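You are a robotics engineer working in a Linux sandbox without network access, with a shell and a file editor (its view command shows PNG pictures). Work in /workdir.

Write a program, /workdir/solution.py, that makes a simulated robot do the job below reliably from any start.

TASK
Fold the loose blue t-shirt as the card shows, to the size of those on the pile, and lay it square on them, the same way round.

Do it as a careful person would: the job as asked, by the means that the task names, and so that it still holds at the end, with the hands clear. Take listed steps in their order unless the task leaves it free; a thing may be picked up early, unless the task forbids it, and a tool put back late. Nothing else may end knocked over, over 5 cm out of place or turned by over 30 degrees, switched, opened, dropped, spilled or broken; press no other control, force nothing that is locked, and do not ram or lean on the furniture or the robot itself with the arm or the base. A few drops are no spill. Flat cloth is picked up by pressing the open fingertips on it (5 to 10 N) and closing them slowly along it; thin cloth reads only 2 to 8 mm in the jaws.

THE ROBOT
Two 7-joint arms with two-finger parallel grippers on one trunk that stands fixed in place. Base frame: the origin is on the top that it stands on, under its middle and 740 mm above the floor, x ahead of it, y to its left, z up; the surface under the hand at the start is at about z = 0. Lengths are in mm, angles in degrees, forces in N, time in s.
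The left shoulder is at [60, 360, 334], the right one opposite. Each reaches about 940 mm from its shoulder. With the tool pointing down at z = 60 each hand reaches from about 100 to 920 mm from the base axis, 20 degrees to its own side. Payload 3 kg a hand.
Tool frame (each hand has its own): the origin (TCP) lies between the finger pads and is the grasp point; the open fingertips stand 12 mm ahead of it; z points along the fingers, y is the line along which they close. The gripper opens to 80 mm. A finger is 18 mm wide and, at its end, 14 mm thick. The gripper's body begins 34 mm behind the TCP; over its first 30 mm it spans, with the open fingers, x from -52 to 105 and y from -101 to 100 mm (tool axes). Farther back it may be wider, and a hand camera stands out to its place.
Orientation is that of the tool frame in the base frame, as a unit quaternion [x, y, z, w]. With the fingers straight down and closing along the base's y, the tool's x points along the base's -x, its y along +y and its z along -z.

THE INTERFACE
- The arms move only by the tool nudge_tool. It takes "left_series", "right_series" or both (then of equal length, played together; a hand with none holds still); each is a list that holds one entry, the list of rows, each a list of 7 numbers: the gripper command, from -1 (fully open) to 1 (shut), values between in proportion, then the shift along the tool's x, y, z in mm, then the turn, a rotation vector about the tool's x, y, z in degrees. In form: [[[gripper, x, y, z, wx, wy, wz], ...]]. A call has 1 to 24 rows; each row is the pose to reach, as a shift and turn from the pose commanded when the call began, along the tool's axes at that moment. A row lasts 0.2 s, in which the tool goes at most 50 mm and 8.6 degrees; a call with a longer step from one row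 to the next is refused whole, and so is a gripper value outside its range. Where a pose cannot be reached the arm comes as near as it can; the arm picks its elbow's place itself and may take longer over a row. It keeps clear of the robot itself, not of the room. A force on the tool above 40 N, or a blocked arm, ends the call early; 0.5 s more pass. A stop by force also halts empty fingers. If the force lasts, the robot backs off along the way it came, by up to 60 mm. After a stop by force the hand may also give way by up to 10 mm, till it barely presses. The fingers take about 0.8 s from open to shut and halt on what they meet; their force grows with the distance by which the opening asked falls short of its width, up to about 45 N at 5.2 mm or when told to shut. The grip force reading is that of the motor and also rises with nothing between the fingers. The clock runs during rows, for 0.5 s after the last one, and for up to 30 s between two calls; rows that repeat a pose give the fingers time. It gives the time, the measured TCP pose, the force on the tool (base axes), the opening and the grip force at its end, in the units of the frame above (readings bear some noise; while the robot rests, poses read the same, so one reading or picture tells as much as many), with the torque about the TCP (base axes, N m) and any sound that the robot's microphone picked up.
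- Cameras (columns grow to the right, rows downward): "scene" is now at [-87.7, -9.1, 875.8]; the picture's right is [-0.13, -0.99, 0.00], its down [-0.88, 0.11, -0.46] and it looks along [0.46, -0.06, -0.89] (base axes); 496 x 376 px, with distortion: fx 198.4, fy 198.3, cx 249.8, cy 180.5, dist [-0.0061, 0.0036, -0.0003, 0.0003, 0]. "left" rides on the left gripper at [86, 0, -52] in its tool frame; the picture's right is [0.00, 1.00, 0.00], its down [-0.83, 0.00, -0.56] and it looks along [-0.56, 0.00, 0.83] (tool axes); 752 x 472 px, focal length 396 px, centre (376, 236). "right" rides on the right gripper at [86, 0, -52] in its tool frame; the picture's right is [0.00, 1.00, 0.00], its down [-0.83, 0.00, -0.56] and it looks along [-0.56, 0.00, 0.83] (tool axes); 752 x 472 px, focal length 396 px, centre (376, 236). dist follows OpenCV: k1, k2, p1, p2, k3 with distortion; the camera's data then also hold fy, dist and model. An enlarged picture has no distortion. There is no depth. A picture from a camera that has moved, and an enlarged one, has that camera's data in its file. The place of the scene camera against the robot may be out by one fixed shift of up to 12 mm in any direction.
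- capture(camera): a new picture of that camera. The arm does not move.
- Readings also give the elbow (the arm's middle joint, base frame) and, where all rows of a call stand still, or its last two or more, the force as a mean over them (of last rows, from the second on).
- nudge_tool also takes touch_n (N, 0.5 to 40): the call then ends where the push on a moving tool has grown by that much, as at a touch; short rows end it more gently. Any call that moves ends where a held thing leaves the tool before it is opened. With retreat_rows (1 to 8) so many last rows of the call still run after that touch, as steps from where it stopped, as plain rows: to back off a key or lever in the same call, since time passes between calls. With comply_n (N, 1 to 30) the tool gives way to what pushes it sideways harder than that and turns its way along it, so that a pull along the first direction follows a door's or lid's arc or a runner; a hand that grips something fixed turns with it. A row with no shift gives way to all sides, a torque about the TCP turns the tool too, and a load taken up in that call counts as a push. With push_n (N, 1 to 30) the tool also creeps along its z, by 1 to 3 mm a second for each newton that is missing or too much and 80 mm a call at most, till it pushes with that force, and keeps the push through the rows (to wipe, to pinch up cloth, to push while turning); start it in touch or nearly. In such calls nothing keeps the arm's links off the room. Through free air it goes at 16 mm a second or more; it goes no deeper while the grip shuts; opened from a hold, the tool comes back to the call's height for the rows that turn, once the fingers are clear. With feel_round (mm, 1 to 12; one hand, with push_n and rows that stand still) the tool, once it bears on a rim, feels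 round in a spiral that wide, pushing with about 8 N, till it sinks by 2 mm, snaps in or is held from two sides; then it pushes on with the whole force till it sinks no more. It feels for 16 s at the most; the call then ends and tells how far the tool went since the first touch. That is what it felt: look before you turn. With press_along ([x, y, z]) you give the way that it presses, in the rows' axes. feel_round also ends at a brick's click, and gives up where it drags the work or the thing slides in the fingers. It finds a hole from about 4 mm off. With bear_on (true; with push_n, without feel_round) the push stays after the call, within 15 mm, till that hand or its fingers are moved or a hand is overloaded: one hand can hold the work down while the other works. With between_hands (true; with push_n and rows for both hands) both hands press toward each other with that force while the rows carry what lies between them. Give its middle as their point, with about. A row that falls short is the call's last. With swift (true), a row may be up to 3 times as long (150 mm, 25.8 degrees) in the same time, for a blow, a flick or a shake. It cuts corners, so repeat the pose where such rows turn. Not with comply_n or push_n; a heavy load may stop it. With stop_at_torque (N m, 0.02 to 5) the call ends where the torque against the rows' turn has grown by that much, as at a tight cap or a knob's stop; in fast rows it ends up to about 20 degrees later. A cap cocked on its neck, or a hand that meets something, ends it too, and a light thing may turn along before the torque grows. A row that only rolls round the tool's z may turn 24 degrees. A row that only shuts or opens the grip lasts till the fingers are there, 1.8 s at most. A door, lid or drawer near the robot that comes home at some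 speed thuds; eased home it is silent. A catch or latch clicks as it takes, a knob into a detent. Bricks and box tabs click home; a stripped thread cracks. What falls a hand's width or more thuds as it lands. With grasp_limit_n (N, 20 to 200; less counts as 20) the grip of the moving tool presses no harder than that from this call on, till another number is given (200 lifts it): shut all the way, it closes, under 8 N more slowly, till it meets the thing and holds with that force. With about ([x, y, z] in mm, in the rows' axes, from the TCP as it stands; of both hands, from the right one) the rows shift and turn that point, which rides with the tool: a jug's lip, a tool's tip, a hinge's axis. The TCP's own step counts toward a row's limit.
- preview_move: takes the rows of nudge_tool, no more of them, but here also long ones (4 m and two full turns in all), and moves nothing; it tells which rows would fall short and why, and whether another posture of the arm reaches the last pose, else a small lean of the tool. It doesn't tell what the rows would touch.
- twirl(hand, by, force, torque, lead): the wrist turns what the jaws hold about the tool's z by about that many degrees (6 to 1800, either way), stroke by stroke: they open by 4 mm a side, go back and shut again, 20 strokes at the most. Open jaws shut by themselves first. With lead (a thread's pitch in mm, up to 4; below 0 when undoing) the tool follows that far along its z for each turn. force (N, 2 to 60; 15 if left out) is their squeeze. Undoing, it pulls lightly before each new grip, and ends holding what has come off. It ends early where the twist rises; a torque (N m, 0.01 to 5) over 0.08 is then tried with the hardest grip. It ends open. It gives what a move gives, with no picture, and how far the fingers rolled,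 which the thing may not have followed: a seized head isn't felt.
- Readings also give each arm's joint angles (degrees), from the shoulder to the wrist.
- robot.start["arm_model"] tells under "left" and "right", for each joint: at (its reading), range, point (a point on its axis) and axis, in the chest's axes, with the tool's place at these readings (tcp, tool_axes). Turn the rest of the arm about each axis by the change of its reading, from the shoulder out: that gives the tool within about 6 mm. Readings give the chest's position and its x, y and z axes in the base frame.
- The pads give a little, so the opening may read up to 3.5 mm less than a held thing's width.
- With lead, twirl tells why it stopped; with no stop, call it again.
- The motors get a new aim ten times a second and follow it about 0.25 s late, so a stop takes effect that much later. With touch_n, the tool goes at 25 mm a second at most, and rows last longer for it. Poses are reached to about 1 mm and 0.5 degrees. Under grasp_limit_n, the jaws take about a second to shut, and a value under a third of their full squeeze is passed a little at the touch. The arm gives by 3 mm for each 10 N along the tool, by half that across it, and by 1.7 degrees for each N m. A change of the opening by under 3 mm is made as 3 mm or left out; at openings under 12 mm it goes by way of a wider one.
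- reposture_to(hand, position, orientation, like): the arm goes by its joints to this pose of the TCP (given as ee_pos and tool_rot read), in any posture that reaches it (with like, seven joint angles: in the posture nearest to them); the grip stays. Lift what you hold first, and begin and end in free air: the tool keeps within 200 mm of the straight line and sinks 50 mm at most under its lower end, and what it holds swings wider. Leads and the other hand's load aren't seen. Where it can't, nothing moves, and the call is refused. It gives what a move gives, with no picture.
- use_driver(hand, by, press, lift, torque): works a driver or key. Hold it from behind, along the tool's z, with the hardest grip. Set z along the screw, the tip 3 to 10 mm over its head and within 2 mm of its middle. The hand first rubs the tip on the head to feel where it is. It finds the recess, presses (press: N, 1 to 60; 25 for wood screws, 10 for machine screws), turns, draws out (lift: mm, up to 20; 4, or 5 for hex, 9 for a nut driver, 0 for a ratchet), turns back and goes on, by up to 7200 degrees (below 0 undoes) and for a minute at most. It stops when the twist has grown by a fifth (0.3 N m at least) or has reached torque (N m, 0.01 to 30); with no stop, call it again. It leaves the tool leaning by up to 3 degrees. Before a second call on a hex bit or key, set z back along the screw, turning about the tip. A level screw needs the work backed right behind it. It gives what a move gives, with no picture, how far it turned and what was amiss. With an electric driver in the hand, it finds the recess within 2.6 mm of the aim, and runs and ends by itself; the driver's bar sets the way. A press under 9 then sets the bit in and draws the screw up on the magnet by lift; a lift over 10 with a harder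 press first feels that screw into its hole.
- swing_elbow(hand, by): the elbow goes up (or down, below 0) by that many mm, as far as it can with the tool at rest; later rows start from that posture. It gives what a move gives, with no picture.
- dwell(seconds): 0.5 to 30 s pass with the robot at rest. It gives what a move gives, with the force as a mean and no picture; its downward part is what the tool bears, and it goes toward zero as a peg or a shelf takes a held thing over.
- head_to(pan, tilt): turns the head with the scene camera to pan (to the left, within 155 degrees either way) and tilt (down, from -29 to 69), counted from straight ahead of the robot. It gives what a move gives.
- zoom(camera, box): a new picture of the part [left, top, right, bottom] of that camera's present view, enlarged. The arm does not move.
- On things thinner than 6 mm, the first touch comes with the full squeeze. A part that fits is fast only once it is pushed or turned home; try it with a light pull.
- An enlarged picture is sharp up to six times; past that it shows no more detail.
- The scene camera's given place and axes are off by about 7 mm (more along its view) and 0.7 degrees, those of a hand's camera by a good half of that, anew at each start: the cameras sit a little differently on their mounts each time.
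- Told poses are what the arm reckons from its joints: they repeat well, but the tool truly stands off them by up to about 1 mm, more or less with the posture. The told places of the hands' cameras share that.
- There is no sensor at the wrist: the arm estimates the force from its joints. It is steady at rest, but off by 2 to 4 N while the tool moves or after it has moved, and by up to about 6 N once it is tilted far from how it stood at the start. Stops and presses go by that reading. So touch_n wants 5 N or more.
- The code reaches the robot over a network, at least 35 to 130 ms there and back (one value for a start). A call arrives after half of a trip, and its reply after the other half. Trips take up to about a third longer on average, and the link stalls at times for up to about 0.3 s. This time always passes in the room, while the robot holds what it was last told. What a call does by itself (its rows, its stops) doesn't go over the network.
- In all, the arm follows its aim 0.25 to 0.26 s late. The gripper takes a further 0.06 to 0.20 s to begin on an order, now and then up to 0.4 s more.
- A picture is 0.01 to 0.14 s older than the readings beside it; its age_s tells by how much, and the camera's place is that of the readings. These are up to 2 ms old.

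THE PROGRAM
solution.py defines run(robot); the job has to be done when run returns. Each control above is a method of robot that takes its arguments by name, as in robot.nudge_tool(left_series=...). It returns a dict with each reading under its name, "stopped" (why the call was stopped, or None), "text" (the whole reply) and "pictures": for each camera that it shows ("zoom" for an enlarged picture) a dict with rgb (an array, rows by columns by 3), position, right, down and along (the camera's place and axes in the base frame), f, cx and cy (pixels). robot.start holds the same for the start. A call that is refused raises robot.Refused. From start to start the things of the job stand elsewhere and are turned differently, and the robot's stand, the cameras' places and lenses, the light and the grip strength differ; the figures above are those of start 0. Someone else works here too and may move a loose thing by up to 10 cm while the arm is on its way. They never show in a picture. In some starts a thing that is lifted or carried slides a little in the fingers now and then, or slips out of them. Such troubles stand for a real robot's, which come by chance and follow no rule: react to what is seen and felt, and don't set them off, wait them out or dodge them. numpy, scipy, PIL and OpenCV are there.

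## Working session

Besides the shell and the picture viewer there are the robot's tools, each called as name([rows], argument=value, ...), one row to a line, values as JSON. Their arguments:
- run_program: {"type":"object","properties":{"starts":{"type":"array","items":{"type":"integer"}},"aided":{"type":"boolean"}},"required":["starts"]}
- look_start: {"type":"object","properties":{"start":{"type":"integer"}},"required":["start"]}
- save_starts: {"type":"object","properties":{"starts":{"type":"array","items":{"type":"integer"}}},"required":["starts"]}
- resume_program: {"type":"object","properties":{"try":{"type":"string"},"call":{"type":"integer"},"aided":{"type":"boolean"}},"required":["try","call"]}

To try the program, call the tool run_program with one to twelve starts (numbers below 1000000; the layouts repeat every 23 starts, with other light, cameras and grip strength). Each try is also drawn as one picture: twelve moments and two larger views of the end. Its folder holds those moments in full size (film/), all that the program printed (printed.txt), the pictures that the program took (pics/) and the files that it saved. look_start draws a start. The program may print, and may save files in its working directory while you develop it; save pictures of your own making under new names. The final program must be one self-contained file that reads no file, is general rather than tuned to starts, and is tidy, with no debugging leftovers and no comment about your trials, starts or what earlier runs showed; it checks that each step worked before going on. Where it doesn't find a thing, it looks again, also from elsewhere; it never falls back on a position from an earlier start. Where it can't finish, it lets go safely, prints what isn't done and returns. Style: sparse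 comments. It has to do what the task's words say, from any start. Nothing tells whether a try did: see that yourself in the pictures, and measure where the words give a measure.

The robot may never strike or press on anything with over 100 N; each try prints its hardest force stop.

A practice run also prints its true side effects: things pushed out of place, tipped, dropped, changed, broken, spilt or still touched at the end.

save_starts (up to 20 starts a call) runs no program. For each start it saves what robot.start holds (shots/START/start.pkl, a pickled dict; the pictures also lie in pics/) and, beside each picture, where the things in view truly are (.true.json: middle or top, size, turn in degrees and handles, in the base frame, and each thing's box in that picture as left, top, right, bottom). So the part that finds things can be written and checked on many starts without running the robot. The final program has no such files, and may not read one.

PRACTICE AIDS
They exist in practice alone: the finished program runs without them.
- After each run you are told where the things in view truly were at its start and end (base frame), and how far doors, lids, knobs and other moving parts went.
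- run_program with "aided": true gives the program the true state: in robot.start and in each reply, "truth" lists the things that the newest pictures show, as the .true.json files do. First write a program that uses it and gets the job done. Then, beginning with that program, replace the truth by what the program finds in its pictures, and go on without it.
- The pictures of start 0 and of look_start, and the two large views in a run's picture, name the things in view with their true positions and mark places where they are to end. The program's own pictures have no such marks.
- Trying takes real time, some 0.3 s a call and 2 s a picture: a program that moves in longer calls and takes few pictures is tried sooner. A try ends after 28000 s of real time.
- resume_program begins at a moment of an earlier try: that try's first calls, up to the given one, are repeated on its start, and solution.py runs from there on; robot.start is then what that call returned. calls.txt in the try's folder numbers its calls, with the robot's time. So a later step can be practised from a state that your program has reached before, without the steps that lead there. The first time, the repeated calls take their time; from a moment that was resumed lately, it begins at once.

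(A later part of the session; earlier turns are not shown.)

```bash
cd /workdir; cat dev/core.py dev/job.py
```

```text
import itertools

import numpy as np
import cv2
from scipy import ndimage as ndi
from scipy.optimize import least_squares
from scipy.spatial.transform import Rotation as Rot

HANDS = ("left", "right")
FOOT = {"left": np.array([60.0, 360.0]), "right": np.array([60.0, -360.0])}
OPEN, SHUT = -1.0, 1.0
SWING = 6


def unit(v):
    return np.asarray(v, float) / max(np.linalg.norm(v), 1e-9)


def perp(u):
    return np.array([-u[1], u[0]])


def heading(v):
    return float(np.degrees(np.arctan2(v[1], v[0])))


def along(deg):
    return np.array([np.cos(np.radians(deg)), np.sin(np.radians(deg))])


def wrap(a, period=360.0):
    return (a + period / 2) % period - period / 2


def at(p, z):
    return np.array([p[0], p[1], z], float)


def dist(a, b):
    return float(np.linalg.norm(np.asarray(a, float) - b))


def jaws(mm):
    return 1 - mm / 40.0


def ori(yaw=0.0, lean=0.0, roll=0.0):
    """Fingers down, closing across the heading yaw; their tips lean toward it and roll to its left."""
    return Rot.from_euler("ZYX", np.stack(np.broadcast_arrays(yaw, 180 - np.asarray(lean), -np.asarray(roll)), -1), degrees=True)


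class Arms:
    def __init__(self, robot):
        self.robot = robot
        self.now = robot.start
        self.aim = {h: self.measured(h) for h in HANDS}
        self.grip = {h: float(np.clip(jaws(self.now[h + "_grip_width"]), -1, 1)) for h in HANDS}
        for h in HANDS:
            if self.width(h) < 25 and self.now[h + "_gripper_force"] > 2: self.grip[h] = SHUT  # DEV

    def measured(self, h):
        return np.array(self.now[h + "_ee_pos"], float), Rot.from_quat(self.now[h + "_tool_rot"])

    def pos(self, h):
        return self.aim[h][0].copy()

    def rot(self, h):
        return self.aim[h][1]

    def width(self, h):
        return self.now[h + "_grip_width"]

    def row(self, h, p, q, g):
        p0, back = self.aim[h][0], self.aim[h][1].inv()
        return [float(v) for v in (g, *back.apply(p - p0), *(back * q).as_rotvec(degrees=True))]

    def play(self, poses, **options):
        """Runs rows of (place, turn, grip) for each hand; True if all were reached."""
        for first in range(0, len(next(iter(poses.values()))), 24):
            part = {h: rows[first:first + 24] for h, rows in poses.items()}
            series = {h + "_series": [[self.row(h, *r) for r in rows]] for h, rows in part.items()}
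            self.now = self.robot.nudge_tool(**series, **options)
            reached = not self.now["stopped"]
            for h, rows in part.items():
                p, q, self.grip[h] = rows[-1]
                self.aim[h] = (p, q)
            trace(self, part, options)  # DEV
            for h in HANDS:
                p, q = self.measured(h)
                if dist(p, self.aim[h][0]) > 12 or (q.inv() * self.aim[h][1]).magnitude() > 0.1:
                    self.aim[h], reached = (p, q), reached and "push_n" in options
                elif self.now["stopped"] and "now the measured one" in self.now["stopped"]:
                    self.aim[h] = (p, q)
                elif h in part and ("push_n" in options or self.now["stopped"]):
                    self.aim[h] = (p, self.aim[h][1])
            if not reached:
                return False
        return True

    def rows(self, ways, step=48.0, turn=8.3):
        """Rows through the waypoints (place, turn, grip) of each hand; None keeps a value."""
        paths = {}
        for h, way in ways.items():
            path = [(*self.aim[h], self.grip[h])]
            for w in ([way] if isinstance(way, tuple) else way):
                p, q, g = (old if new is None else new for old, new in zip(path[-1], (*w, None, None)))
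                path.append((np.array(p, float), q, g))
            paths[h] = path
        out = {h: [] for h in paths}
        for i in range(1, max(map(len, paths.values()))):
            legs = {h: (path[min(i, len(path)) - 1], path[min(i, len(path) - 1)]) for h, path in paths.items()}
            turns = {h: (a[1].inv() * b[1]).as_rotvec(degrees=True) for h, (a, b) in legs.items()}
            n = max(max(dist(a[0], b[0]) / step, np.linalg.norm(turns[h]) / turn) for h, (a, b) in legs.items())
            n = max(1, int(np.ceil(n)))
            for h, (a, b) in legs.items():
                out[h] += [(a[0] + (b[0] - a[0]) * k / n, a[1] * Rot.from_rotvec(turns[h] * k / n, degrees=True), b[2])
                           for k in range(1, n + 1)]
        return out

    def move(self, ways, step=48.0, rest=0, **options):
        return self.play({h: rows + rows[-1:] * rest for h, rows in self.rows(ways, step).items()}, **options)

    def glide(self, ways, step=48.0, **options):
        """A move averaged over one swing of the hanging shirt, which leaves it still."""
        out = {}
        for h, rows in self.rows(ways, step).items():
            rows = [(*self.aim[h], self.grip[h])] * (SWING - 1) + rows + rows[-1:] * (SWING - 1)
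            spans = [rows[i:i + SWING] for i in range(len(rows) - SWING + 1)]
            out[h] = [(np.mean([r[0] for r in s], 0), Rot.concatenate([r[1] for r in s]).mean(), s[-1][2]) for s in spans]
        return self.play(out, **options)

    def reaches(self, ways):
        series = {h + "_series": [[self.row(h, p, q, self.grip[h]) for p, q in way]] for h, way in ways.items()}
        reply = self.robot.preview_move(**series)["text"]
        if "short" in reply: log("preview", reply[:230])  # DEV
        return "short" not in reply

    def reposture(self, h, p, q):
        side = -1 if h == "left" else 1
        like = [side * heading(np.asarray(p[:2]) - FOOT[h]), -15, 0, 130, 0, 65, 0]
        self.now = self.robot.reposture_to(hand=h, position=[float(v) for v in p],
                                           orientation=[float(v) for v in q.as_quat()], like=like)
        self.aim[h] = (np.array(p, float), q) if dist(self.measured(h)[0], p) < 5 else self.measured(h)


# Top views are maps of the table: far side up, the robot's left on the left.
MAP_X, MAP_Y, CELL, MAP_SHAPE = 800.0, 700.0, 2.0, (470, 820)


def map_xy(rows, cols):
    return np.stack([MAP_X - np.asarray(rows) * CELL, MAP_Y - np.asarray(cols) * CELL], -1)


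def map_px(p):
    p = np.asarray(p, float)
    return np.stack([MAP_Y - p[..., 1], MAP_X - p[..., 0]], -1) / CELL


MAP = map_xy(*np.indices(MAP_SHAPE))


def points(mask):
    return map_xy(*np.nonzero(mask))


def project(pic, p):
    d = np.asarray(p, float) - pic["position"]
    depth = np.maximum(d @ pic["along"], 1e-3)
    return np.stack([pic["f"] * (d @ pic["right"]) / depth + pic["cx"] - 0.5,
                     pic.get("fy", pic["f"]) * (d @ pic["down"]) / depth + pic["cy"] - 0.5], -1)


def top_view(pic, z=3.0, image=None):
    uv = project(pic, np.dstack([MAP, np.full(MAP_SHAPE, z)])).astype(np.float32)
    return cv2.remap(np.asarray(pic["rgb"]) if image is None else image, uv, None, cv2.INTER_LINEAR)


def warmth(rgb, dark=12):
    f = cv2.GaussianBlur(rgb.astype(np.float32), (0, 0), 0.7)
    return (f[..., 0] - f[..., 2]) / (f[..., 0] + f[..., 2] + dark)


def largest(mask):
    labels, n = ndi.label(mask)
    return labels == 1 + np.argmax(ndi.sum(mask, labels, range(1, n + 1))) if n else mask


class Trouble(Exception):
    """A step did not work; the job looks again and goes on from what it sees."""


class Spot:
    """A place on the cloth's edge and the way out of the cloth there; a corner also has the way to its tip."""

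    def __init__(self, p, out, tip=None, inset=12.0, opening=36.0, thick=2.4, aside=22.0):
        self.p, self.out, self.inset, self.opening, self.thick = np.array(p, float), unit(out), inset, opening, thick
        self.tip = None if tip is None else unit(tip)
        self.aside = np.zeros(2) if tip is None else aside * (self.tip - self.out * (self.tip @ self.out))
        self.moved = np.zeros(2)

    def middle(self):
        return self.p - self.inset * self.out - self.aside


def near_yaw(yaw, play=(10, 20, 30)):
    """Yaws round a wanted one, each with its cost."""
    return {yaw + d: 1.2 * abs(d) for d in (0, *play, *np.negative(play))}


def either_way(h, p, out):
    """The yaws with which a hand at p closes about along out."""
    arm = heading(p - FOOT[h])
    return {arm + wrap(yaw - arm): cost for s in (90, -90) for yaw, cost in near_yaw(heading(out) + s, (15, 30, 45)).items()}


def pair(x, y, z, span, down=0.0):
    half = perp(along(down)) * span / 2
    return {"left": at((x, y) + half, z), "right": at((x, y) - half, z)}


class Hands:
    """Looking at the shirt, pinching it and carrying it."""

    def __init__(self, robot):
        self.robot = robot
        self.arms = Arms(robot)
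        self.turns = {h: (0, 0, 0) for h in HANDS}
        self.room = self.top = self.shape = None

    def go(self, ways, smooth=False, **options):
        """Moves each hand through its (place, turn, grip); a turn is (yaw, lean, roll)."""
        full = {}
        for h, way in ways.items():
            full[h] = []
            for p, turn, grip in ((*w, None, None)[:3] for w in ([way] if isinstance(way, tuple) else way)):
                self.turns[h] = self.turns[h] if turn is None else turn
                full[h].append((p, ori(*self.turns[h]), grip))
        if not (self.arms.glide if smooth else self.arms.move)(full, **options):
            raise Trouble("a move fell short")

    def station(self, places):
        """Brings empty hands up, to their own side and on to (place, turn), in a natural posture."""
        ways = {}
        for h, (goal, turn) in places.items():
            p, side = self.arms.pos(h), 1 if h == "left" else -1
            ways[h] = [(at(p, max(p[2], 110)),), (goal, turn, OPEN)]
            if p[2] < 370:
                aside = [np.clip(p[0], 300, self.room.wall - 180), side * max(side * p[1], 130), 380]
                ways[h].insert(1, (aside, tuple(np.add(self.turns[h], turn) / 2), OPEN))
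        try:
            self.go(ways, rest=1)
        except Trouble:
            pass
        for h, (goal, turn) in places.items():
            self.turns[h] = turn
            if abs(self.arms.now[h + "_joint angles"][2]) > 45 or dist(self.arms.pos(h), goal) > 5:
                log("  reposture", h)  # DEV
                self.arms.reposture(h, goal, ori(*turn))

    def picture(self, h):
        self.reply = self.robot.capture(camera=h)  # DEV
        return self.reply["pictures"][h]  # DEV
        return self.robot.capture(camera=h)["pictures"][h]

    def see(self, pic, z=3.0):
        """Finds the loose shirt in a picture; False if it is not there or runs out of it."""
        self.top = top_view(pic, z)
        mask = ndi.binary_fill_holes(largest(blue(self.top) & self.room.free))
        self.shape = Shape(mask)
        shown = top_view(pic, z, np.ones(np.shape(pic["rgb"])[:2], np.uint8)) > 0
        return self.shape.area > 12000 and shown[ndi.binary_dilation(mask, iterations=3)].all()

    def look(self, tag="", near=False):
        far = self.room.wall - 310
        for x, y in [(far, 70), (340, 70), (340, -90), (far, 240)][near:]:
            self.station({"left": ([x, y, 620], (0, -27, 0)), "right": ([360, -420, 430], (0, 0, 0))})
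            whole = self.see(self.picture("left"))
            keep(self, tag)  # DEV
            if whole:
                return
        if self.shape.area < 12000:
            raise Trouble("the shirt is not to be seen")

    def take(self, spots, yaws, lean=None):
        """Pinches the cloth's edge at one spot for each hand, after a close look at it."""
        turns = {}
        for h, s in spots.items():
            turns[h], margin = self.room.turn(h, [at(s.middle(), 14), at(s.middle(), 100)], yaws[h], lean)
            log("  take", h, s.middle(), np.array(turns[h]), margin)  # DEV
            if margin < -8:
                raise Trouble("the cloth is out of reach")
        ways = {h: [(at(s.middle(), 240), turns[h], jaws(s.opening)), (at(s.middle(), 100),)] for h, s in spots.items()}
        if len(spots) == 2 and (spots["left"].p - spots["right"].p)[1] < 100:
            first = max(HANDS, key=lambda h: spots[h].p[0])
            if first == "right":
                self.go({"left": ([330, 260, 420], (0, 0, 0))})
            self.go({first: ways.pop(first)})
        self.go(ways, rest=1)
        for h, s in spots.items():
            self.aim_at(h, s)
        low = {h: 12 * np.cos(np.radians(t[1])) + 9 * abs(np.sin(np.radians(t[1]))) + spots[h].thick - 1.6 for h, t in turns.items()}
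        self.go({h: (at(s.middle(), low[h] + 22),) for h, s in spots.items()})
        down = {h: [(at(s.middle(), low[h] + z),) for z in (10, 5, 0)] for h, s in spots.items()}
        try:
            self.go(down, touch_n=16)
        except Trouble:
            for h in spots:
                if self.arms.now[h + "_wrist_force"][2] < 10:
                    self.arms.move({h: down[h][-1]}, step=5, touch_n=12)
        self.go({h: (None, None, SHUT) for h in spots}, rest=1)
        log("  pinch", self.arms.now["t"], {h: (self.arms.now[h + "_ee_pos"], self.arms.width(h), self.arms.now[h + "_wrist_force"][2]) for h in spots})  # DEV
        self.holding(spots)

    def aim_at(self, h, s):
        top = top_view(self.picture(h), s.thick)
        close = Shape(blue(top))
        shift = self.shape.shift(close.mask, warmth(top) > 0.1, s.p)
        p = close.edge(s.p + shift, s.out) if s.tip is None else close.tip(s.p + shift, s.tip, 30)
        log("  fine", h, shift, None if p is None else p - s.p)  # DEV
        if p is None or dist(p, s.p) > 45:
            raise Trouble("the cloth is not where it was")
        s.p, s.moved = p, p - s.p

    def holds(self, h):
        return self.arms.grip[h] == SHUT and 0.9 < self.arms.width(h) < 40

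    def holding(self, hands):
        if not all(map(self.holds, hands)):
            raise Trouble("the cloth is not in the fingers")

    def carry(self, path, yaws, lean=None, **options):
        """Moves the hands through places {hand: place}, each with the yaw given for it and the lean that it needs."""
        ways = {h: [] for h in path[0]}
        for places, yaw in zip(path, yaws if isinstance(yaws, list) else [yaws] * len(path)):
            for h in ways:
                turn, margin = self.room.turn(h, [places[h]], {yaw[h]: 0}, lean)
                if margin < 5: log("  tight", h, places[h], np.array(turn), margin)  # DEV
                ways[h].append((places[h], turn))
        self.go(ways, **options)
        self.holding(ways)

    def let_go(self, hands=HANDS, comb=(0, 0)):
        self.go({h: [(None, None, jaws(26)), (self.arms.pos(h) + at(comb, 2),), (self.arms.pos(h) + at(comb, 45),)] for h in hands})

    def set_down(self):
        """After a mishap: lays down what a hand still holds and opens both."""
        held = [h for h in HANDS if self.holds(h)]
        high = [h for h in held if self.arms.pos(h)[2] > 120]
        if len(held) == 1 and high:
            h, other = (HANDS if held == ["left"] else HANDS[::-1])
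            side = 1 if h == "left" else -1
            self.station({other: ([360, -420 * side, 430], (0, 0, 0))})
            self.arms.move({h: [([380, -20 * side, self.arms.pos(h)[2]], ori()), ([400, 60 + 160 * side, 40],)]})
            self.turns[h] = (0, 0, 0)
        elif high:
            x = np.mean([self.arms.pos(h)[0] for h in held])
            self.arms.move({h: (at(self.arms.pos(h) + [np.clip(x, 330, 520) - x, 0, 0], 60),) for h in held})
        self.arms.move({h: [(None, None, jaws(40)), (self.arms.pos(h) + [0, 0, 50],)] for h in HANDS})
```

```bash
cd /workdir; cat dev/spread.py dev/fold.py dev/main.py dev/room.py
```

```text
class Spreading(Hands):
    """Step 1 of the card: the shirt ends flat and face down, with its hem by the wall."""

    def spread(self):
        sides, done = itertools.cycle((90, 180, 135, 225, 45, 180, 270)), []
        for turn in range(SPREAD_TRIES):
            self.look(f"s{turn}", near=self.shape is None)
            face_up, (body, hem), sleeves = self.face_up(), self.hem(), self.sleeve_tips()
            log(self.arms.now["t"], "STATE", turn, "area", self.shape.area / AREA, "up", face_up, "hem", body and body.heading, "sleeves", sleeves is not None)  # DEV
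            sketch(self, f"s{turn}", body, None, list(hem or ()) + list(sleeves or ()))  # DEV
            hem_far = body and abs(wrap(body.heading)) < 90
            if hem_far and not face_up and self.lies_flat(body):
                return
            try:
                if body and face_up != hem_far and done[-2:] != ["hem"] * 2:
                    done.append("hem")
                    self.hang_by_hem(hem, body.down, hem_far)
                elif body and face_up == hem_far and done[-2:] != ["swap"] * 2:
                    done.append("swap")
                    side = -1 if face_up else 1
                    self.open_out(hem[side < 0], unit(np.array([side, 1]) @ body.axes))
                elif sleeves and done[-1:] != ["sleeves"]:
                    done.append("sleeves")
                    self.hang_by_sleeves(sleeves)
                else:
                    done.append("corner")
                    self.open_out(*self.corner(next(sides)))
            except (Trouble, self.robot.Refused) as trouble:
                log(self.arms.now["t"], "TROUBLE", str(trouble)[:200])  # DEV
                self.set_down()
        raise Trouble("the shirt does not come to lie flat")

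    def face_up(self):
        inner = self.shape.depth > 12
        return bool((inner & (warmth(self.top) > -0.15)).sum() * CELL ** 2 > 700)

    def hem(self):
        """The place of the lower body, if it lies open, and the hem's corners on its sides +1 and -1."""
        found = [(0.0, None, None)]
        for body in self.shape.fits(BODY, AHEAD, 2) + self.shape.fits(BODY, np.add(AHEAD, 180), 2):
            corners = [self.shape.tip(body.table(HALF[-2] * [s, 1]), np.array([s, 0.8]) @ body.axes, 70) for s in (1, -1)]
            off = np.abs(self.shape.inside(body.table(BODY[0])))
            wings = self.shape.inside(body.table([(s * 185, u) for s in (1, -1) for u in range(90, 200, 10)])).reshape(2, -1).max(1)
            log("  hem", body.heading, np.percentile(off, [50, 80, 100]), wings)  # DEV
            if all(c is not None for c in corners) and np.percentile(off, 80) < 20 and off.max() < 60 and wings.min() > -12:
                found.append((self.shape.agreement(body, BODY, 12).mean() + 0.01 * np.minimum(wings, 10).sum(), body, corners))
        return max(found, key=lambda f: f[0])[1:]

    def sleeve_tips(self):
        """Both sleeve tips, if collar and shoulders lie open between them."""
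        middle = np.abs(TOP[0][:, 0]) < 140
        found = [(0.7, None)]
        for frame in self.shape.fits(SHIRT) + self.shape.fits(TOP):
            frame = self.shape.refine(frame, TOP)
            tips = [self.shape.tip(frame.table(HALF[6] * [s, 1]), s * frame.side, 75) for s in (1, -1)]
            if all(t is not None for t in tips) and dist(*tips) > 400 and self.shape.area > 0.45 * AREA:
                found.append((self.shape.agreement(frame, TOP)[middle].mean(), tips))
        log("  sleeves", [round(float(f[0]), 2) for f in found[1:]])  # DEV
        return max(found, key=lambda f: f[0])[1]

    def lies_flat(self, body):
        top = self.shape.refine(self.shape.fits(SHIRT, AHEAD)[0], TOP)
        shoulders = np.abs(self.shape.inside(top.table(TOP[0][np.abs(TOP[0][:, 0]) < 150]))).max()
        hem = np.abs(self.shape.inside(body.table([(v, HALF[-1, 1]) for v in range(-110, 111, 20)]))).max()
        across, short = body.own(top.origin)
        log("  flat", shoulders, hem, across, short, wrap(top.heading - body.heading))  # DEV
        return (abs(wrap(body.heading)) < 12 and abs(wrap(top.heading - body.heading)) < 7 and self.shape.area > 0.85 * AREA
                and max(shoulders, hem) < 14 and abs(across) < 35 and abs(short) < 22)

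    def corner(self, toward):
        """A sharp corner that the left hand reaches, on one side of the cloth if there is one."""
        def worth(corner):
            p, out, sharp = corner
            margin = self.room.turn("left", [at(p - 16 * out, 14)], either_way("left", p, out))[1]
            return 0.5 * sharp + unit(p - self.shape.points.mean(0)) @ along(toward) - 3 * (margin < 0)
        return max(self.shape.corners(), key=worth)[:2]

    def open_out(self, p, out):
        """Hangs the shirt by one corner, then by that and the one that hung lowest."""
        log("OPEN_OUT", p, out)  # DEV
        self.take({"left": Spot(p, out, out, inset=16, opening=44, thick=3.5)}, {"left": either_way("left", p, out)})
        foot, head = np.array([270, max(self.room.right, -110)]), np.array([self.room.wall - 190, 0.0])
        head[1] = foot[1] + np.sqrt(570 ** 2 - (head - foot)[0] ** 2)
        way = unit(head - foot)
        yaw = {"left": heading(way) - 90}
        self.go({"left": (at(self.arms.pos("left") + [40 * (p[0] < 200), 0, 0], 150),)})
        self.carry([{"left": at(foot, 620)}], yaw, smooth=True)
        self.carry([{"left": at(foot + s * way, z)} for s, z in ((0, 545), (60, 515), (490, 100), (570, 30))], yaw)
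        self.station({"right": (at(foot + [70, 0], 430), (0, -20, 0))})
        self.see(self.picture("right"))
        keep(self, "rope")  # DEV
        p = max((c[0] for c in self.shape.corners()), key=lambda c: dist(c, head))
        out = unit(p - head)
        sketch(self, "rope", marks=[p])  # DEV
        self.take({"right": Spot(p, out, out, thick=3)}, {"right": near_yaw(heading(out) + 90)})
        self.hang_wide()

    def hang_by_sleeves(self, tips):
        log("SLEEVES", np.array(tips))  # DEV
        self.take_pair([Spot(p, p - q, p - q, inset=14, opening=40, thick=3) for p, q in (tips, tips[::-1])], (15, 30, 45))
        self.hang_wide()

    def hang_wide(self):
        """Lifts two far corners and lays out what hangs between them."""
        wall, yaws = self.room.wall, dict(left=0, right=0)
        span = min(self.raise_pair(100) - 4, 500)
        y = max(self.room.right + span / 2, 0)
        self.carry([pair(340, y, 430, span), pair(wall - 450, y, 420, span)], yaws, smooth=True)
        self.lay(wall - 450, wall - 55, y, 355, span, yaws)

    def hang_by_hem(self, corners, down, far):
        """Turns the shirt over by its hem, twice if that lies at the far side, and lays it out."""
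        log("HEM", np.array(corners))  # DEV
        wall, y = self.room.wall, self.room.middle
        self.take_pair([Spot(p, p - q, unit(p - q) + down) for p, q in (corners, corners[::-1])], (10, 20))
        span, yaws = self.raise_pair(70) + 6, dict(left=0, right=0)
        start = min(wall - 545, 180)
        if far:
            self.carry([pair(x, y, z, span) for x, z in ((wall - 150, 250), (wall - 140, 490), (wall - 90, 490))], yaws, smooth=True)
            self.carry([pair(x, y, z, span) for x, z in ((wall - 90, 455), (wall - 310, 280), (start + 50, 300))], yaws, smooth=True)
        else:
            self.carry([pair(start + 100, y, 250, span)], yaws, smooth=True)
        self.carry([pair(start, y, 490, span)], yaws, smooth=True)
        self.lay(start, start + 472, y, 450, span, yaws)

    def take_pair(self, spots, play):
        spots = dict(zip(HANDS, sorted(spots, key=lambda s: -s.p[1])))
        self.take(spots, dict.fromkeys(HANDS, near_yaw(heading(spots["left"].p - spots["right"].p) - 90, play)))

    def raise_pair(self, z):
        self.go({h: (at(self.arms.pos(h), z),) for h in HANDS})
        self.holding(HANDS)
        return dist(*map(self.arms.pos, HANDS))

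    def lay(self, x0, x1, y, drop, span, yaws):
        """Lays out the hanging shirt: its lower edge meets the table at x0 and the hands end at x1."""
        log("  span", span)  # DEV
        steps = (x0, drop + 10), (x0 + 50, drop - 22), (x1 - 110, 130), (x1, 24)
        self.carry([pair(x, y, z, span) for x, z in steps], yaws, smooth=True)
        self.let_go()


# Where the fold lines of the sides run at the sleeves and at the hem, from the middle of the shirt.
SLEEVE_LINE, HEM_LINE = 100.0, 112.0


class Folding(Spreading):
    """Steps 2 to 4 of the card."""

    def fold(self):
        body, corners = self.hem()
        top = self.shape.refine(self.shape.fits(SHIRT, AHEAD)[0], TOP)
        frame = Frame(top.origin, heading(body.table(HALF[-1]) - top.origin))
        for side, corner in zip((1, -1), corners):
            self.fold_side(frame, side, corner)
            self.look("side")
            sketch(self, "side", frame)  # DEV
            log("  edges", *[np.array(self.edges(frame, u)) for u in (60, 140, 236, 330, 420)])  # DEV
        ends = [self.shape.edge(frame.table([v, u]), frame.down * s) for v, u, s in ((0, 21, -1), (0, 472, 1))]
        length = dist(*ends) + 21
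        log("  strip", length)  # DEV
        self.fold_over(frame, length)
        self.look("pack")
        sketch(self, "pack")  # DEV
        own = frame.own(self.shape.points); lo, hi = np.percentile(own, [0.3, 99.7], axis=0); log("PACK", lo, hi, hi - lo)  # DEV

    def edges(self, frame, u):
        own = frame.own(self.shape.points)
        row = own[np.abs(own[:, 1] - u) < 12, 0]
        return (row.max(), row.min()) if len(row) else (0.0, 0.0)

    def fold_side(self, frame, side, corner):
        """Folds one side in: the arm on that side takes the hem's corner, the other the sleeve."""
        own, other = HANDS[::side]
        out, to_tip = side * frame.side, np.array([side * 0.95, -0.1]) @ frame.axes
        sleeve = self.shape.tip(frame.table([side * 230, 100]), to_tip, 75)
        spots = {own: Spot(corner, out, out + frame.down, inset=10), other: Spot(sleeve, out, to_tip, inset=14, thick=3)}
        goals = {}
        for h, line in ((own, HEM_LINE), (other, SLEEVE_LINE)):
            v, u = frame.own(spots[h].middle())
            goals[h] = frame.table([2 * line * side - v, u])
        self.take(spots, dict.fromkeys(HANDS, {frame.heading: 0}))
        ways = {h: self.arch(self.arms.pos(h)[:2], goals[h] + spots[h].moved, 22 if side > 0 else 28) for h in HANDS}
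        self.carry([{h: ways[h][i] for h in HANDS} for i in range(4)], dict.fromkeys(HANDS, frame.heading), step=30)
        self.let_go()

    @staticmethod
    def arch(start, goal, end):
        """A pointed arch, on which the flap stays slack and does not pull at its fold."""
        top = 16 + 0.4 * dist(start, goal)
        return [at(start + (goal - start) * t, z) for t, z in ((0.25, 8 + top / 2), (0.5, top), (0.75, (top + end) / 2), (1, end))]

    def fold_over(self, frame, length):
        """Brings collar and hem together with the collar on top."""
        spots = {}
        for h, side in zip(HANDS, (1, -1)):
            to_tip = np.array([side, -0.6]) @ frame.axes
            p = self.shape.tip(frame.table([side * 92, 22]), to_tip, 32)
            spots[h] = Spot(p, np.array([side, -1]) @ frame.axes, to_tip, inset=17, opening=40, thick=5, aside=0)
        self.take(spots, {"left": {frame.heading - 135: 0}, "right": {frame.heading + 135: 0}}, 30)
        left, right = (self.arms.pos(h)[:2] for h in HANDS)
        log("  span", dist(left, right), apart({h: self.arms.aim[h] for h in HANDS}))  # DEV
        steps = (0.25, 101), (0.5, 170), (0.75, 110), (1, 32)
        path = [pair(*((left + right) / 2 + t * (length - 50) * frame.down), z, dist(left, right) + 2, heading(left - right) - 90) for t, z in steps]
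        self.carry(path, [{"left": frame.heading - 135 + 95 * t, "right": frame.heading + 135 - 95 * t} for t, _ in steps], 28, step=45)
        self.let_go(comb=frame.down * 15)


class Job(Folding):
    def survey(self):
        self.go({h: (at(self.arms.pos(h), 430),) for h in HANDS})
        self.go({"left": ([350, 70, 620], (0, -27, 0)), "right": ([270, -400, 500], (0, -5, 0))}, rest=2)
        wall = find_wall(self.picture("left"))
        self.room = Room(wall, find_card(self.picture("right"), wall))
        log("room", wall, self.room.card.origin, self.room.card.heading)  # DEV


SPREAD_TRIES = 5
def run(robot):
    job = Job(robot)
    job.survey()
    try: job.spread(); log("FLAT"); job.fold()
    except Trouble as t: log("GAVE UP", t)
    except Exception:
        import traceback; log("CRASH", traceback.format_exc()[-900:])


# Balls (x, y, z, radius in tool axes) that cover a hand, its camera and its wrist.
BALLS = np.array([(0, 72, -62, 32), (0, -72, -62, 32), (0, 26, -70, 38), (0, -26, -70, 38), (80, 0, -60, 28),
                  (-30, 0, -56, 24), (0, 0, -135, 50), (0, 0, -205, 58), (0, 0, -275, 58)], float)
RADII = np.r_[BALLS[:, 3], 64]


def skeleton(h, p, q):
    """The balls' middles for one or many turns of the hand; the last is the middle of the wrist."""
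    m = q.as_matrix().reshape(-1, 3, 3)
    balls = np.asarray(p, float) + BALLS[:, :3] @ m.transpose(0, 2, 1)
    z = m[:, :, 2]
    joint = p - 210 * z
    back = at(FOOT[h], 650) - joint
    back -= z * (back * z).sum(1, keepdims=True)
    wrist = joint + 88 * back / np.linalg.norm(back, axis=1, keepdims=True)
    return np.concatenate([balls, wrist[:, None]], 1)


def apart(poses):
    a, b = (skeleton(h, *poses[h][:2])[0] for h in HANDS)
    return float((np.linalg.norm(a[:, None] - b, axis=2) - RADII[:, None] - RADII).min())


class Room:
    """The wall behind the table, and the near left corner of the tent card in front of it."""

    def __init__(self, wall, card):
        self.wall, self.card = wall, card
        self.middle = max(0.0, card.origin[1] + 285)
        self.right = max(-240.0, card.origin[1] + 120)
        self.free = (MAP[..., 0] < wall + 10) & (MAP[..., 0] > 20) & (MAP[..., 1] > -380) & (self.card_gap(MAP, 0) > 0)

    def card_gap(self, p, z):
        side, depth = np.moveaxis(self.card.own(p), -1, 0)
        front = 0.33 * z - 0.94 * depth
        return np.maximum(np.hypot(np.maximum(side, 0), np.maximum(front, 0)) + np.minimum(np.maximum(side, front), 0), z - 270)

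    def margin(self, h, p, q):
        """The least of a hand's clearance and of what is left of the arm's reach."""
        s = skeleton(h, p, q)
        x, y, z = np.moveaxis(s, -1, 0)
        gaps = [self.wall + 15 * (z - RADII > 110) - x,
                self.card_gap(s, z),
                np.hypot(x - np.clip(x, 0, np.where(z - RADII < 130, 40, 0)), y) - 38, z + 12]
        gaps += [np.maximum(np.hypot(x - fx, y - fy) - np.where(z - RADII < 60, 105, 85), z - 420) for fx, fy in FOOT.values()]
        reach = np.linalg.norm(s[:, -1] - at(FOOT[h], 334), axis=1)
        return np.minimum.reduce([(np.minimum.reduce(gaps) - RADII).min(1), np.maximum(reach - 222, (reach - 222) / 4), 700 - reach])

    def turn(self, h, spots, yaws, lean=None):
        """The plainest turn (yaw, lean, roll) that suits all spots, and its margin; yaws maps each to a cost."""
        out = heading(np.asarray(spots[0])[:2] - FOOT[h])
        leans = range(-36, 37, 6) if lean is None else [lean]
        options = np.array([(yaw, tilt, 0, cost + abs(tilt) + 0.08 * abs(yaw - out)) for yaw, cost in yaws.items() for tilt in leans])
        q = ori(*options[:, :3].T)
        margin = np.min([self.margin(h, p, q) for p in spots], 0)
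        margin = np.minimum(margin, 2 * (150 - np.abs(options[:, 0] - out)))
        best = np.argmin(options[:, 3] + 4 * np.maximum(16 - margin, 0) + 30 * np.maximum(-margin, 0))
        return tuple(options[best, :3]), float(margin[best])
```

```bash
cd /workdir; cat dev/fit.py dev/see.py dev/tow.py dev/dbg.py
```

```text
# Half the outline of the flat shirt: (across, down from the collar tips), from the neck to the hem.
HALF = np.array([(0, 21), (32, 16), (58, 0), (85, 17), (162, 48), (239, 88), (266, 112),
                 (207, 203), (175, 198), (173, 472), (0, 472)], float)


def resample(line, step):
    s = np.r_[0, np.cumsum(np.linalg.norm(np.diff(line, axis=0), axis=1))]
    t = np.arange(step / 2, s[-1], step)
    return np.stack([np.interp(t, s, line[:, k]) for k in (0, 1)], 1)


def outline(half):
    """Points round a symmetric outline and their outward normals."""
    p = resample(half, 6.0)
    d = np.gradient(p, axis=0)
    n = np.stack([d[:, 1], -d[:, 0]], 1) / np.linalg.norm(d, axis=1, keepdims=True)
    return np.vstack([p, p * [-1, 1]]), np.vstack([n, n * [-1, 1]])


class Frame:
    """Where a garment lies: the middle of its collar end and the heading from there to the hem."""

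    def __init__(self, origin, down):
        self.origin, self.heading = np.array(origin, float), float(down)
        self.down = along(down)
        self.side = perp(self.down)
        self.axes = np.array([self.side, self.down])

    def table(self, p):
        return self.origin + np.asarray(p, float) @ self.axes

    def own(self, p):
        return (np.asarray(p, float)[..., :2] - self.origin) @ self.axes.T


class Shape:
    """A silhouette in the top view."""

    def __init__(self, mask):
        self.mask = mask
        self.points = points(mask)
        self.area = mask.sum() * CELL ** 2
        self.depth = ndi.gaussian_filter(ndi.distance_transform_edt(mask) - ndi.distance_transform_edt(~mask), 1) * CELL

    def inside(self, p):
        """How far within the edge points lie; below zero outside."""
        return ndi.map_coordinates(self.depth, np.moveaxis(map_px(np.atleast_2d(p))[..., ::-1], -1, 0), order=1, mode="nearest")

    def agreement(self, frame, model, slack=7.0):
        p, n = frame.table(model[0]), model[1] @ frame.axes
        facing = (self.inside(p - 4 * n) - self.inside(p + 4 * n)) / 8
        return np.exp(-(self.inside(p) / slack) ** 2 / 2) * np.clip((facing - 0.5) / 0.35, 0, 1)

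    def refine(self, frame, model, slacks=(14, 9, 6)):
        x = np.r_[frame.origin, frame.heading]
        for slack in slacks:
            w = np.sqrt(self.agreement(Frame(x[:2], x[2]), model, slack))
            x = least_squares(lambda v: np.r_[w * self.inside(Frame(v[:2], v[2]).table(model[0])), 0.05 * (v - x)],
                              x, x_scale=[1, 1, 0.3], max_nfev=8).x
        return Frame(x[:2], x[2])

    def fits(self, model, headings=range(0, 360, 5), count=6):
        """The best places for a model outline, of which only a part may show."""
        shrink, reach = 3, 64
        field = cv2.resize(self.mask.astype(np.float32), None, fx=1 / shrink, fy=1 / shrink, interpolation=cv2.INTER_AREA)
        middle = model[0].mean(0)
        found = []
        for down in headings:
            axes = Frame((0, 0), down).axes
            kernel = np.zeros((2 * reach + 1,) * 2, np.float32)
            for gap in (-12, -6, 6, 12):
                q = np.round(reach - (model[0] - middle + gap * model[1]) @ axes / (CELL * shrink)).astype(int)
                np.add.at(kernel, (q[:, 0], q[:, 1]), -np.sign(gap))
            score = cv2.filter2D(field, -1, kernel, borderType=cv2.BORDER_CONSTANT)
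            r, c = np.unravel_index(score.argmax(), score.shape)
            found.append((score.max(), Frame(map_xy(r * shrink + 1, c * shrink + 1) - middle @ axes, down)))
        peaks = [f for i, f in enumerate(found) if f[0] >= max(found[i - 1][0], found[(i + 1) % len(found)][0])]
        frames = [self.refine(f, model) for _, f in sorted(peaks, key=lambda f: -f[0])[:count]]
        return sorted(frames, key=lambda f: -self.agreement(f, model).sum())

    def shift(self, cloth, table, p, reach=60, size=75):
        """How far the silhouette has to be moved to agree with a closer look round p."""
        c, r = np.round(map_px(p)).astype(int)
        pad = reach + size
        seen = np.pad(cloth.astype(np.float32) - table, pad)[r + reach:r + pad + size + 1, c + reach:c + pad + size + 1]
        known = np.pad(np.tanh(self.depth / 4).astype(np.float32), pad, constant_values=-1)[r:r + 2 * pad + 1, c:c + 2 * pad + 1]
        moves = (np.moveaxis(np.indices((2 * reach + 1,) * 2), 0, -1) - reach) * CELL
        score = cv2.matchTemplate(known, seen, cv2.TM_CCORR) - 4 * np.linalg.norm(moves, axis=-1)
        return moves[np.unravel_index(score.argmax(), score.shape)]

    def edge(self, p, out, within=35.0):
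        """Where a line through p leaves the silhouette, or None."""
        line = p + np.arange(-within, within)[:, None] * unit(out)
        d = self.inside(line)
        leaves = np.nonzero((d[:-1] > 0) & (d[1:] <= 0))[0]
        return line[leaves[np.argmin(np.abs(leaves - within))]] + unit(out) / 2 if len(leaves) else None

    def tip(self, p, out, within=45.0):
        """The farthest point in a direction, near p, or None."""
        near = self.points[np.linalg.norm(self.points - p, axis=1) < within]
        if not len(near):
            return None
        k = near @ unit(out)
        return near[k > k.max() - 2.5].mean(0) + unit(out) * 2

    def corners(self):
        """The outer corners: each one's place, the way out of it and how sharp it is."""
        found = []
        for p in cv2.approxPolyDP(cv2.convexHull(self.points.astype(np.float32)), 10, True)[:, 0].astype(float):
            near = self.points[np.linalg.norm(self.points - p, axis=1) < 45]
            found.append((p, unit(p - near.mean(0)), 1 - len(near) * CELL ** 2 / (np.pi * 45 ** 2 / 2)))
        return found


SHIRT = outline(HALF)
AREA = 2 * cv2.contourArea(HALF.astype(np.float32))
TOP = tuple(a[(SHIRT[0][:, 1] < 70)] for a in SHIRT)
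BODY = tuple(a[(SHIRT[0][:, 1] > 260)] for a in SHIRT)
AHEAD = range(-30, 31, 5)


SIZE = np.array([214.0, 244.0])


def blue(rgb):
    sure = ndi.binary_opening(warmth(rgb, 100) < -0.21)
    return ndi.binary_opening((warmth(rgb) < -0.25) & ndi.binary_dilation(sure, iterations=2))


def wood(top):
    """The bare table in a top view."""
    warm = warmth(top)
    return warm > 0.55 * np.median(warm[warm > 0.1]) if (warm > 0.1).any() else warm > 0.1


def find_wall(pic):
    bare = ndi.binary_opening(wood(top_view(pic, 0)), iterations=3)[:, (MAP[0, :, 1] > -150) & (MAP[0, :, 1] < 330)]
    rows = np.nonzero(bare.mean(1) > 0.3)[0]
    return float(MAP[rows[0], 0, 0]) if len(rows) else None


def find_card(pic, wall):
    """The card's near left corner, facing along its depth; None if there is none."""
    top = top_view(pic, 0)
    light, bare = top.astype(float).mean(2), wood(top)
    paper = ~bare & ~blue(top) & (light > 0.5 * np.median(light[bare])) & (MAP[..., 0] > 200) & (MAP[..., 0] < wall - 20)
    paper = largest(ndi.binary_opening(ndi.binary_fill_holes(ndi.binary_closing(paper, iterations=2)), iterations=4))
    if paper.sum() * CELL ** 2 < 8000:
        return None
    hull = cv2.approxPolyDP(cv2.convexHull(points(paper).astype(np.float32)), 7, True)[:, 0]
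    a, b = max(zip(hull, np.roll(hull, -1, 0)), key=lambda e: 2 * (e[0][1] - e[1][1]) - dist(*e))
    front = Frame(a, heading(perp(b - a)))
    own = front.own(points(paper))
    return Frame(front.table([own[own[:, 1] < 25, 0].max(), 0]), front.heading)


def relief(pics, xy, heights):
    """The height at each place of a grid, from pictures taken side by side."""
    def grain(pic):
        light = np.log(np.asarray(pic["rgb"], np.float32).sum(2) + 20)
        return cv2.GaussianBlur(light, (0, 0), 0.8) - cv2.GaussianBlur(light, (0, 0), 5)

    grains, score = [grain(p) for p in pics], []
    for z in heights:
        grid = np.dstack([xy, np.full(xy.shape[:2], z)])
        seen = np.array([cv2.remap(g, project(p, grid).astype(np.float32), None, cv2.INTER_LINEAR) for p, g in zip(pics, grains)])
        common, total = (cv2.GaussianBlur(v, (0, 0), 2.5) for v in (seen.mean(0) ** 2, (seen ** 2).mean(0)))
        score.append(common / (total + 1e-6))
    return ndi.median_filter(heights[np.argmax(score, 0)], 5)


def grid(frame, half):
    g = np.arange(-half, half + 1, CELL)
    return frame.table(np.stack(np.meshgrid(g, g), -1))


def pile_mask(top):
    return largest(ndi.binary_fill_holes(ndi.binary_closing(blue(top) & (MAP[..., 1] < -390), iterations=6)))


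def box_frame(shape, toward):
    """The middle of a squarish silhouette, and the way of its sides nearest to a heading."""
    middle, _, angle = cv2.minAreaRect(shape.points.astype(np.float32))
    return Frame(middle, toward + wrap(angle - toward, 90))


def find_pile(pics):
    """The middle of the top shirt, facing toward its collar, and its height."""
    middle = points(pile_mask(top_view(pics[0], 40))).mean(0)
    height = float(np.median(relief(pics, grid(Frame(middle, 0), 70), np.arange(0, 130, 1.0))))
    top = top_view(pics[0], height - 8)
    shape = Shape(pile_mask(top))
    motif = points(ndi.binary_erosion(shape.mask, iterations=6) & wood(top))
    frame = box_frame(shape, heading(shape.points.mean(0) - motif.mean(0)) if len(motif) > 100 else 0)
    return shape.refine(frame, FOLDED), height


FOLDED = outline(np.array([(0, -1), (1, -1), (1, 0.6)]) * SIZE / 2)


# A shirt towed by a corner of its fold follows like a trailer whose axle lies HITCH behind the fingers.
HITCH = 190.0
GRIP = np.array([91.0, -104.0])
RIM = np.array([(a, b) for a in (-1, -0.5, 0, 0.5, 1) for b in (-1, -0.5, 0, 0.5, 1) if max(abs(a), abs(b)) == 1]) * (104, 118)
CORNERS = RIM[np.abs(RIM).min(1) > 100]


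def box_gap(frame, half, p):
    """Distance of points from a rectangle round the frame's origin; below zero inside."""
    d = np.abs(frame.own(p)) - half
    return np.linalg.norm(np.maximum(d, 0), axis=-1) + np.minimum(d.max(-1), 0)


def misplaced(frame, goal):
    return float(np.abs(goal.own(frame.table(CORNERS)) - CORNERS).max())


def trail(frame, side, bends, length):
    """The ways of the fingers and of the shirt's rim, its headings and its last place."""
    grip = frame.table(GRIP * [side, 1])
    pull = heading(grip - frame.origin) + np.r_[0, np.cumsum(np.degrees(bends * length / len(bends) / HITCH))]
    steps = along((pull[1:] + pull[:-1]) / 2).T * length / len(bends)
    ahead = along(pull).T
    hand = grip + np.vstack([(0, 0), np.cumsum(steps, 0)]) + HITCH * (ahead - ahead[0])
    middle, turn = hand - np.linalg.norm(GRIP) * ahead, frame.heading + pull - pull[0]
    rim = middle[:, None] + RIM[:, :1] * along(turn + 90).T[:, None] + RIM[:, 1:] * along(turn).T[:, None]
    return hand, rim, pull, Frame(middle[-1], turn[-1])


def tow_plan(start, goal, sides, room):
    """The cost of towing by these corners in turn, and the way and headings of the first pull."""
    far = dist(start.origin, goal.origin)
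    counts = [max(2, int(far / 40))] + [max(2, int(far / 150))] * (len(sides) - 1)

    def legs(x):
        frame = start
        for side, part in zip(sides, np.split(x, np.cumsum(np.add(counts, 1))[:-1])):
            hand, rim, pull, frame = trail(frame, side, part[1:], 100 * part[0])
            yield hand, rim, pull, frame, part

    def cost(x):
        terms = []
        for i, (hand, rim, pull, frame, part) in enumerate(legs(x)):
            gaps = np.r_[np.linalg.norm(rim[1:] - FOOT["right"], axis=2).min(1) - 85, room.card_gap(rim[1:], 0).min(1),
                         np.linalg.norm(hand - FOOT["right"], axis=1) - (145 if i else 190), room.card_gap(hand, 0) - 110,
                         -12 - box_gap(goal, SIZE / 2, hand[:1]) if i else 0]
            terms += [0.2 * np.minimum(gaps, 0), 1.5 * part[1:], 1.5 * np.diff(part[1:]), [(1.5 if i else 0.4) * part[0]]]
        return np.concatenate(terms + [0.5 * (frame.table(CORNERS) - goal.table(CORNERS)).ravel()])

    guess = np.concatenate([np.r_[max(far, 10) / 100 * (0.15 if i else 1), np.zeros(n)] for i, n in enumerate(counts)])
    low, high = (np.concatenate([np.r_[a, np.full(n, b)] for n in counts]) for a, b in ((0, -1.1), (15, 1.1)))
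    best = least_squares(cost, guess, bounds=(low, high), max_nfev=40, ftol=1e-4)
    tow_plan.legs = list(legs(best.x))  # DEV
    hand, _, pull, frame, _ = next(legs(best.x))
    return best.cost, hand, pull, frame
import time, builtins, pickle
T0 = time.time()
def log(*a):
    with open("log.txt", "a") as f: builtins.print(*[np.round(x, 1).tolist() if isinstance(x, np.ndarray) else (round(float(x), 2) if isinstance(x, (float, np.floating)) else x) for x in a], file=f)
def trace(s, part, options):
    r = s.now
    with open("trace.txt", "a") as f:
        f.write(f"{r['t']} w{time.time()-T0:.0f} n{len(next(iter(part.values())))} {options} " + " | ".join(f"{h[0]} {r[h+'_ee_pos']} e{np.round(s.measured(h)[0]-s.aim[h][0],1).tolist()} q{[round(v) for v in r[h+'_joint angles']]} w{r[h+'_grip_width']} g{r[h+'_gripper_force']} F{r[h+'_wrist_force']}" for h in part) + "\n")
    if r["stopped"] and "as much as was asked" not in r["stopped"]: log(r["t"], "STOP", r["stopped"][:120])
    for h in part:
        if dist(s.measured(h)[0], s.aim[h][0]) > 8 and not options: log(r["t"], "SHORT", h, s.measured(h)[0], "aim", s.aim[h][0], r[h + "_joint angles"], r["text"].split("t: ")[0][:200])
def shirt_truth(r):
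    for t in (r.get("truth") or []):
        if t["name"] == "blue t-shirt": return t
_n = [0]
def save(top, tag, marks=(), t=None, lines=(), crop=(50, 560)):
    im = top[:, :, ::-1].copy()
    for l in lines: cv2.polylines(im, [np.round(map_px(l) * 16).astype(np.int32)], True, (0, 255, 255), 1, cv2.LINE_AA, 4)
    for p in marks: cv2.circle(im, tuple(int(round(v)) for v in map_px(p)), 3, (0, 0, 255), -1)
    if t:
        log("   truth", [[int(v) for v in p] for p in t["own_corners"] + [t["neck"]]], "open", t["lies_open"], "top", t["top_z"])
        for p, s in zip(t["own_corners"] + [t["neck"]], ["H1", "H2", "S1", "S2", "N"]):
            q = tuple(int(round(v)) for v in map_px(p)); cv2.circle(im, q, 2, (0, 255, 0), -1); cv2.putText(im, s, q, 0, 0.4, (0, 255, 0), 1)
    _n[0] += 1
    cv2.imwrite(f"v{_n[0]:02d}_{tag}.png", im[:400 if crop[1] < 600 else None, crop[0]:crop[1]])
def which(robot):
    xs = [549.7,572.2,484.4,509.5,484.8,549.0,551.6,556.5,534.3,576.9,522.3,636.5,558.0,601.2,601.6,549.6,524.6,514.8,551.5,569.3,607.2,554.9,516.5]
    return int(np.argmin(np.abs(np.array(xs) - robot.start["left_ee_pos"][0])))

def keep(j, tag):
    _n[0] += 1
    pickle.dump(dict(pic=list(j.reply["pictures"].values())[0], truth=j.reply.get("truth"), wall=j.room.wall, card=(j.room.card.origin, j.room.card.heading)), open(f"k{_n[0]:02d}_{tag}.pkl", "wb"))
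def sketch(j, tag, frame=None, top=None, marks=(), lines=(), crop=(50, 560)):
    full = np.vstack([HALF, HALF[::-1] * [-1, 1]]); _n[0] -= 1
    save(j.top, tag, marks, shirt_truth(j.reply), list(lines) + ([frame.table(full)] if frame else []) + ([top.table(full[full[:, 1] < 60])] if top else []), crop)
```

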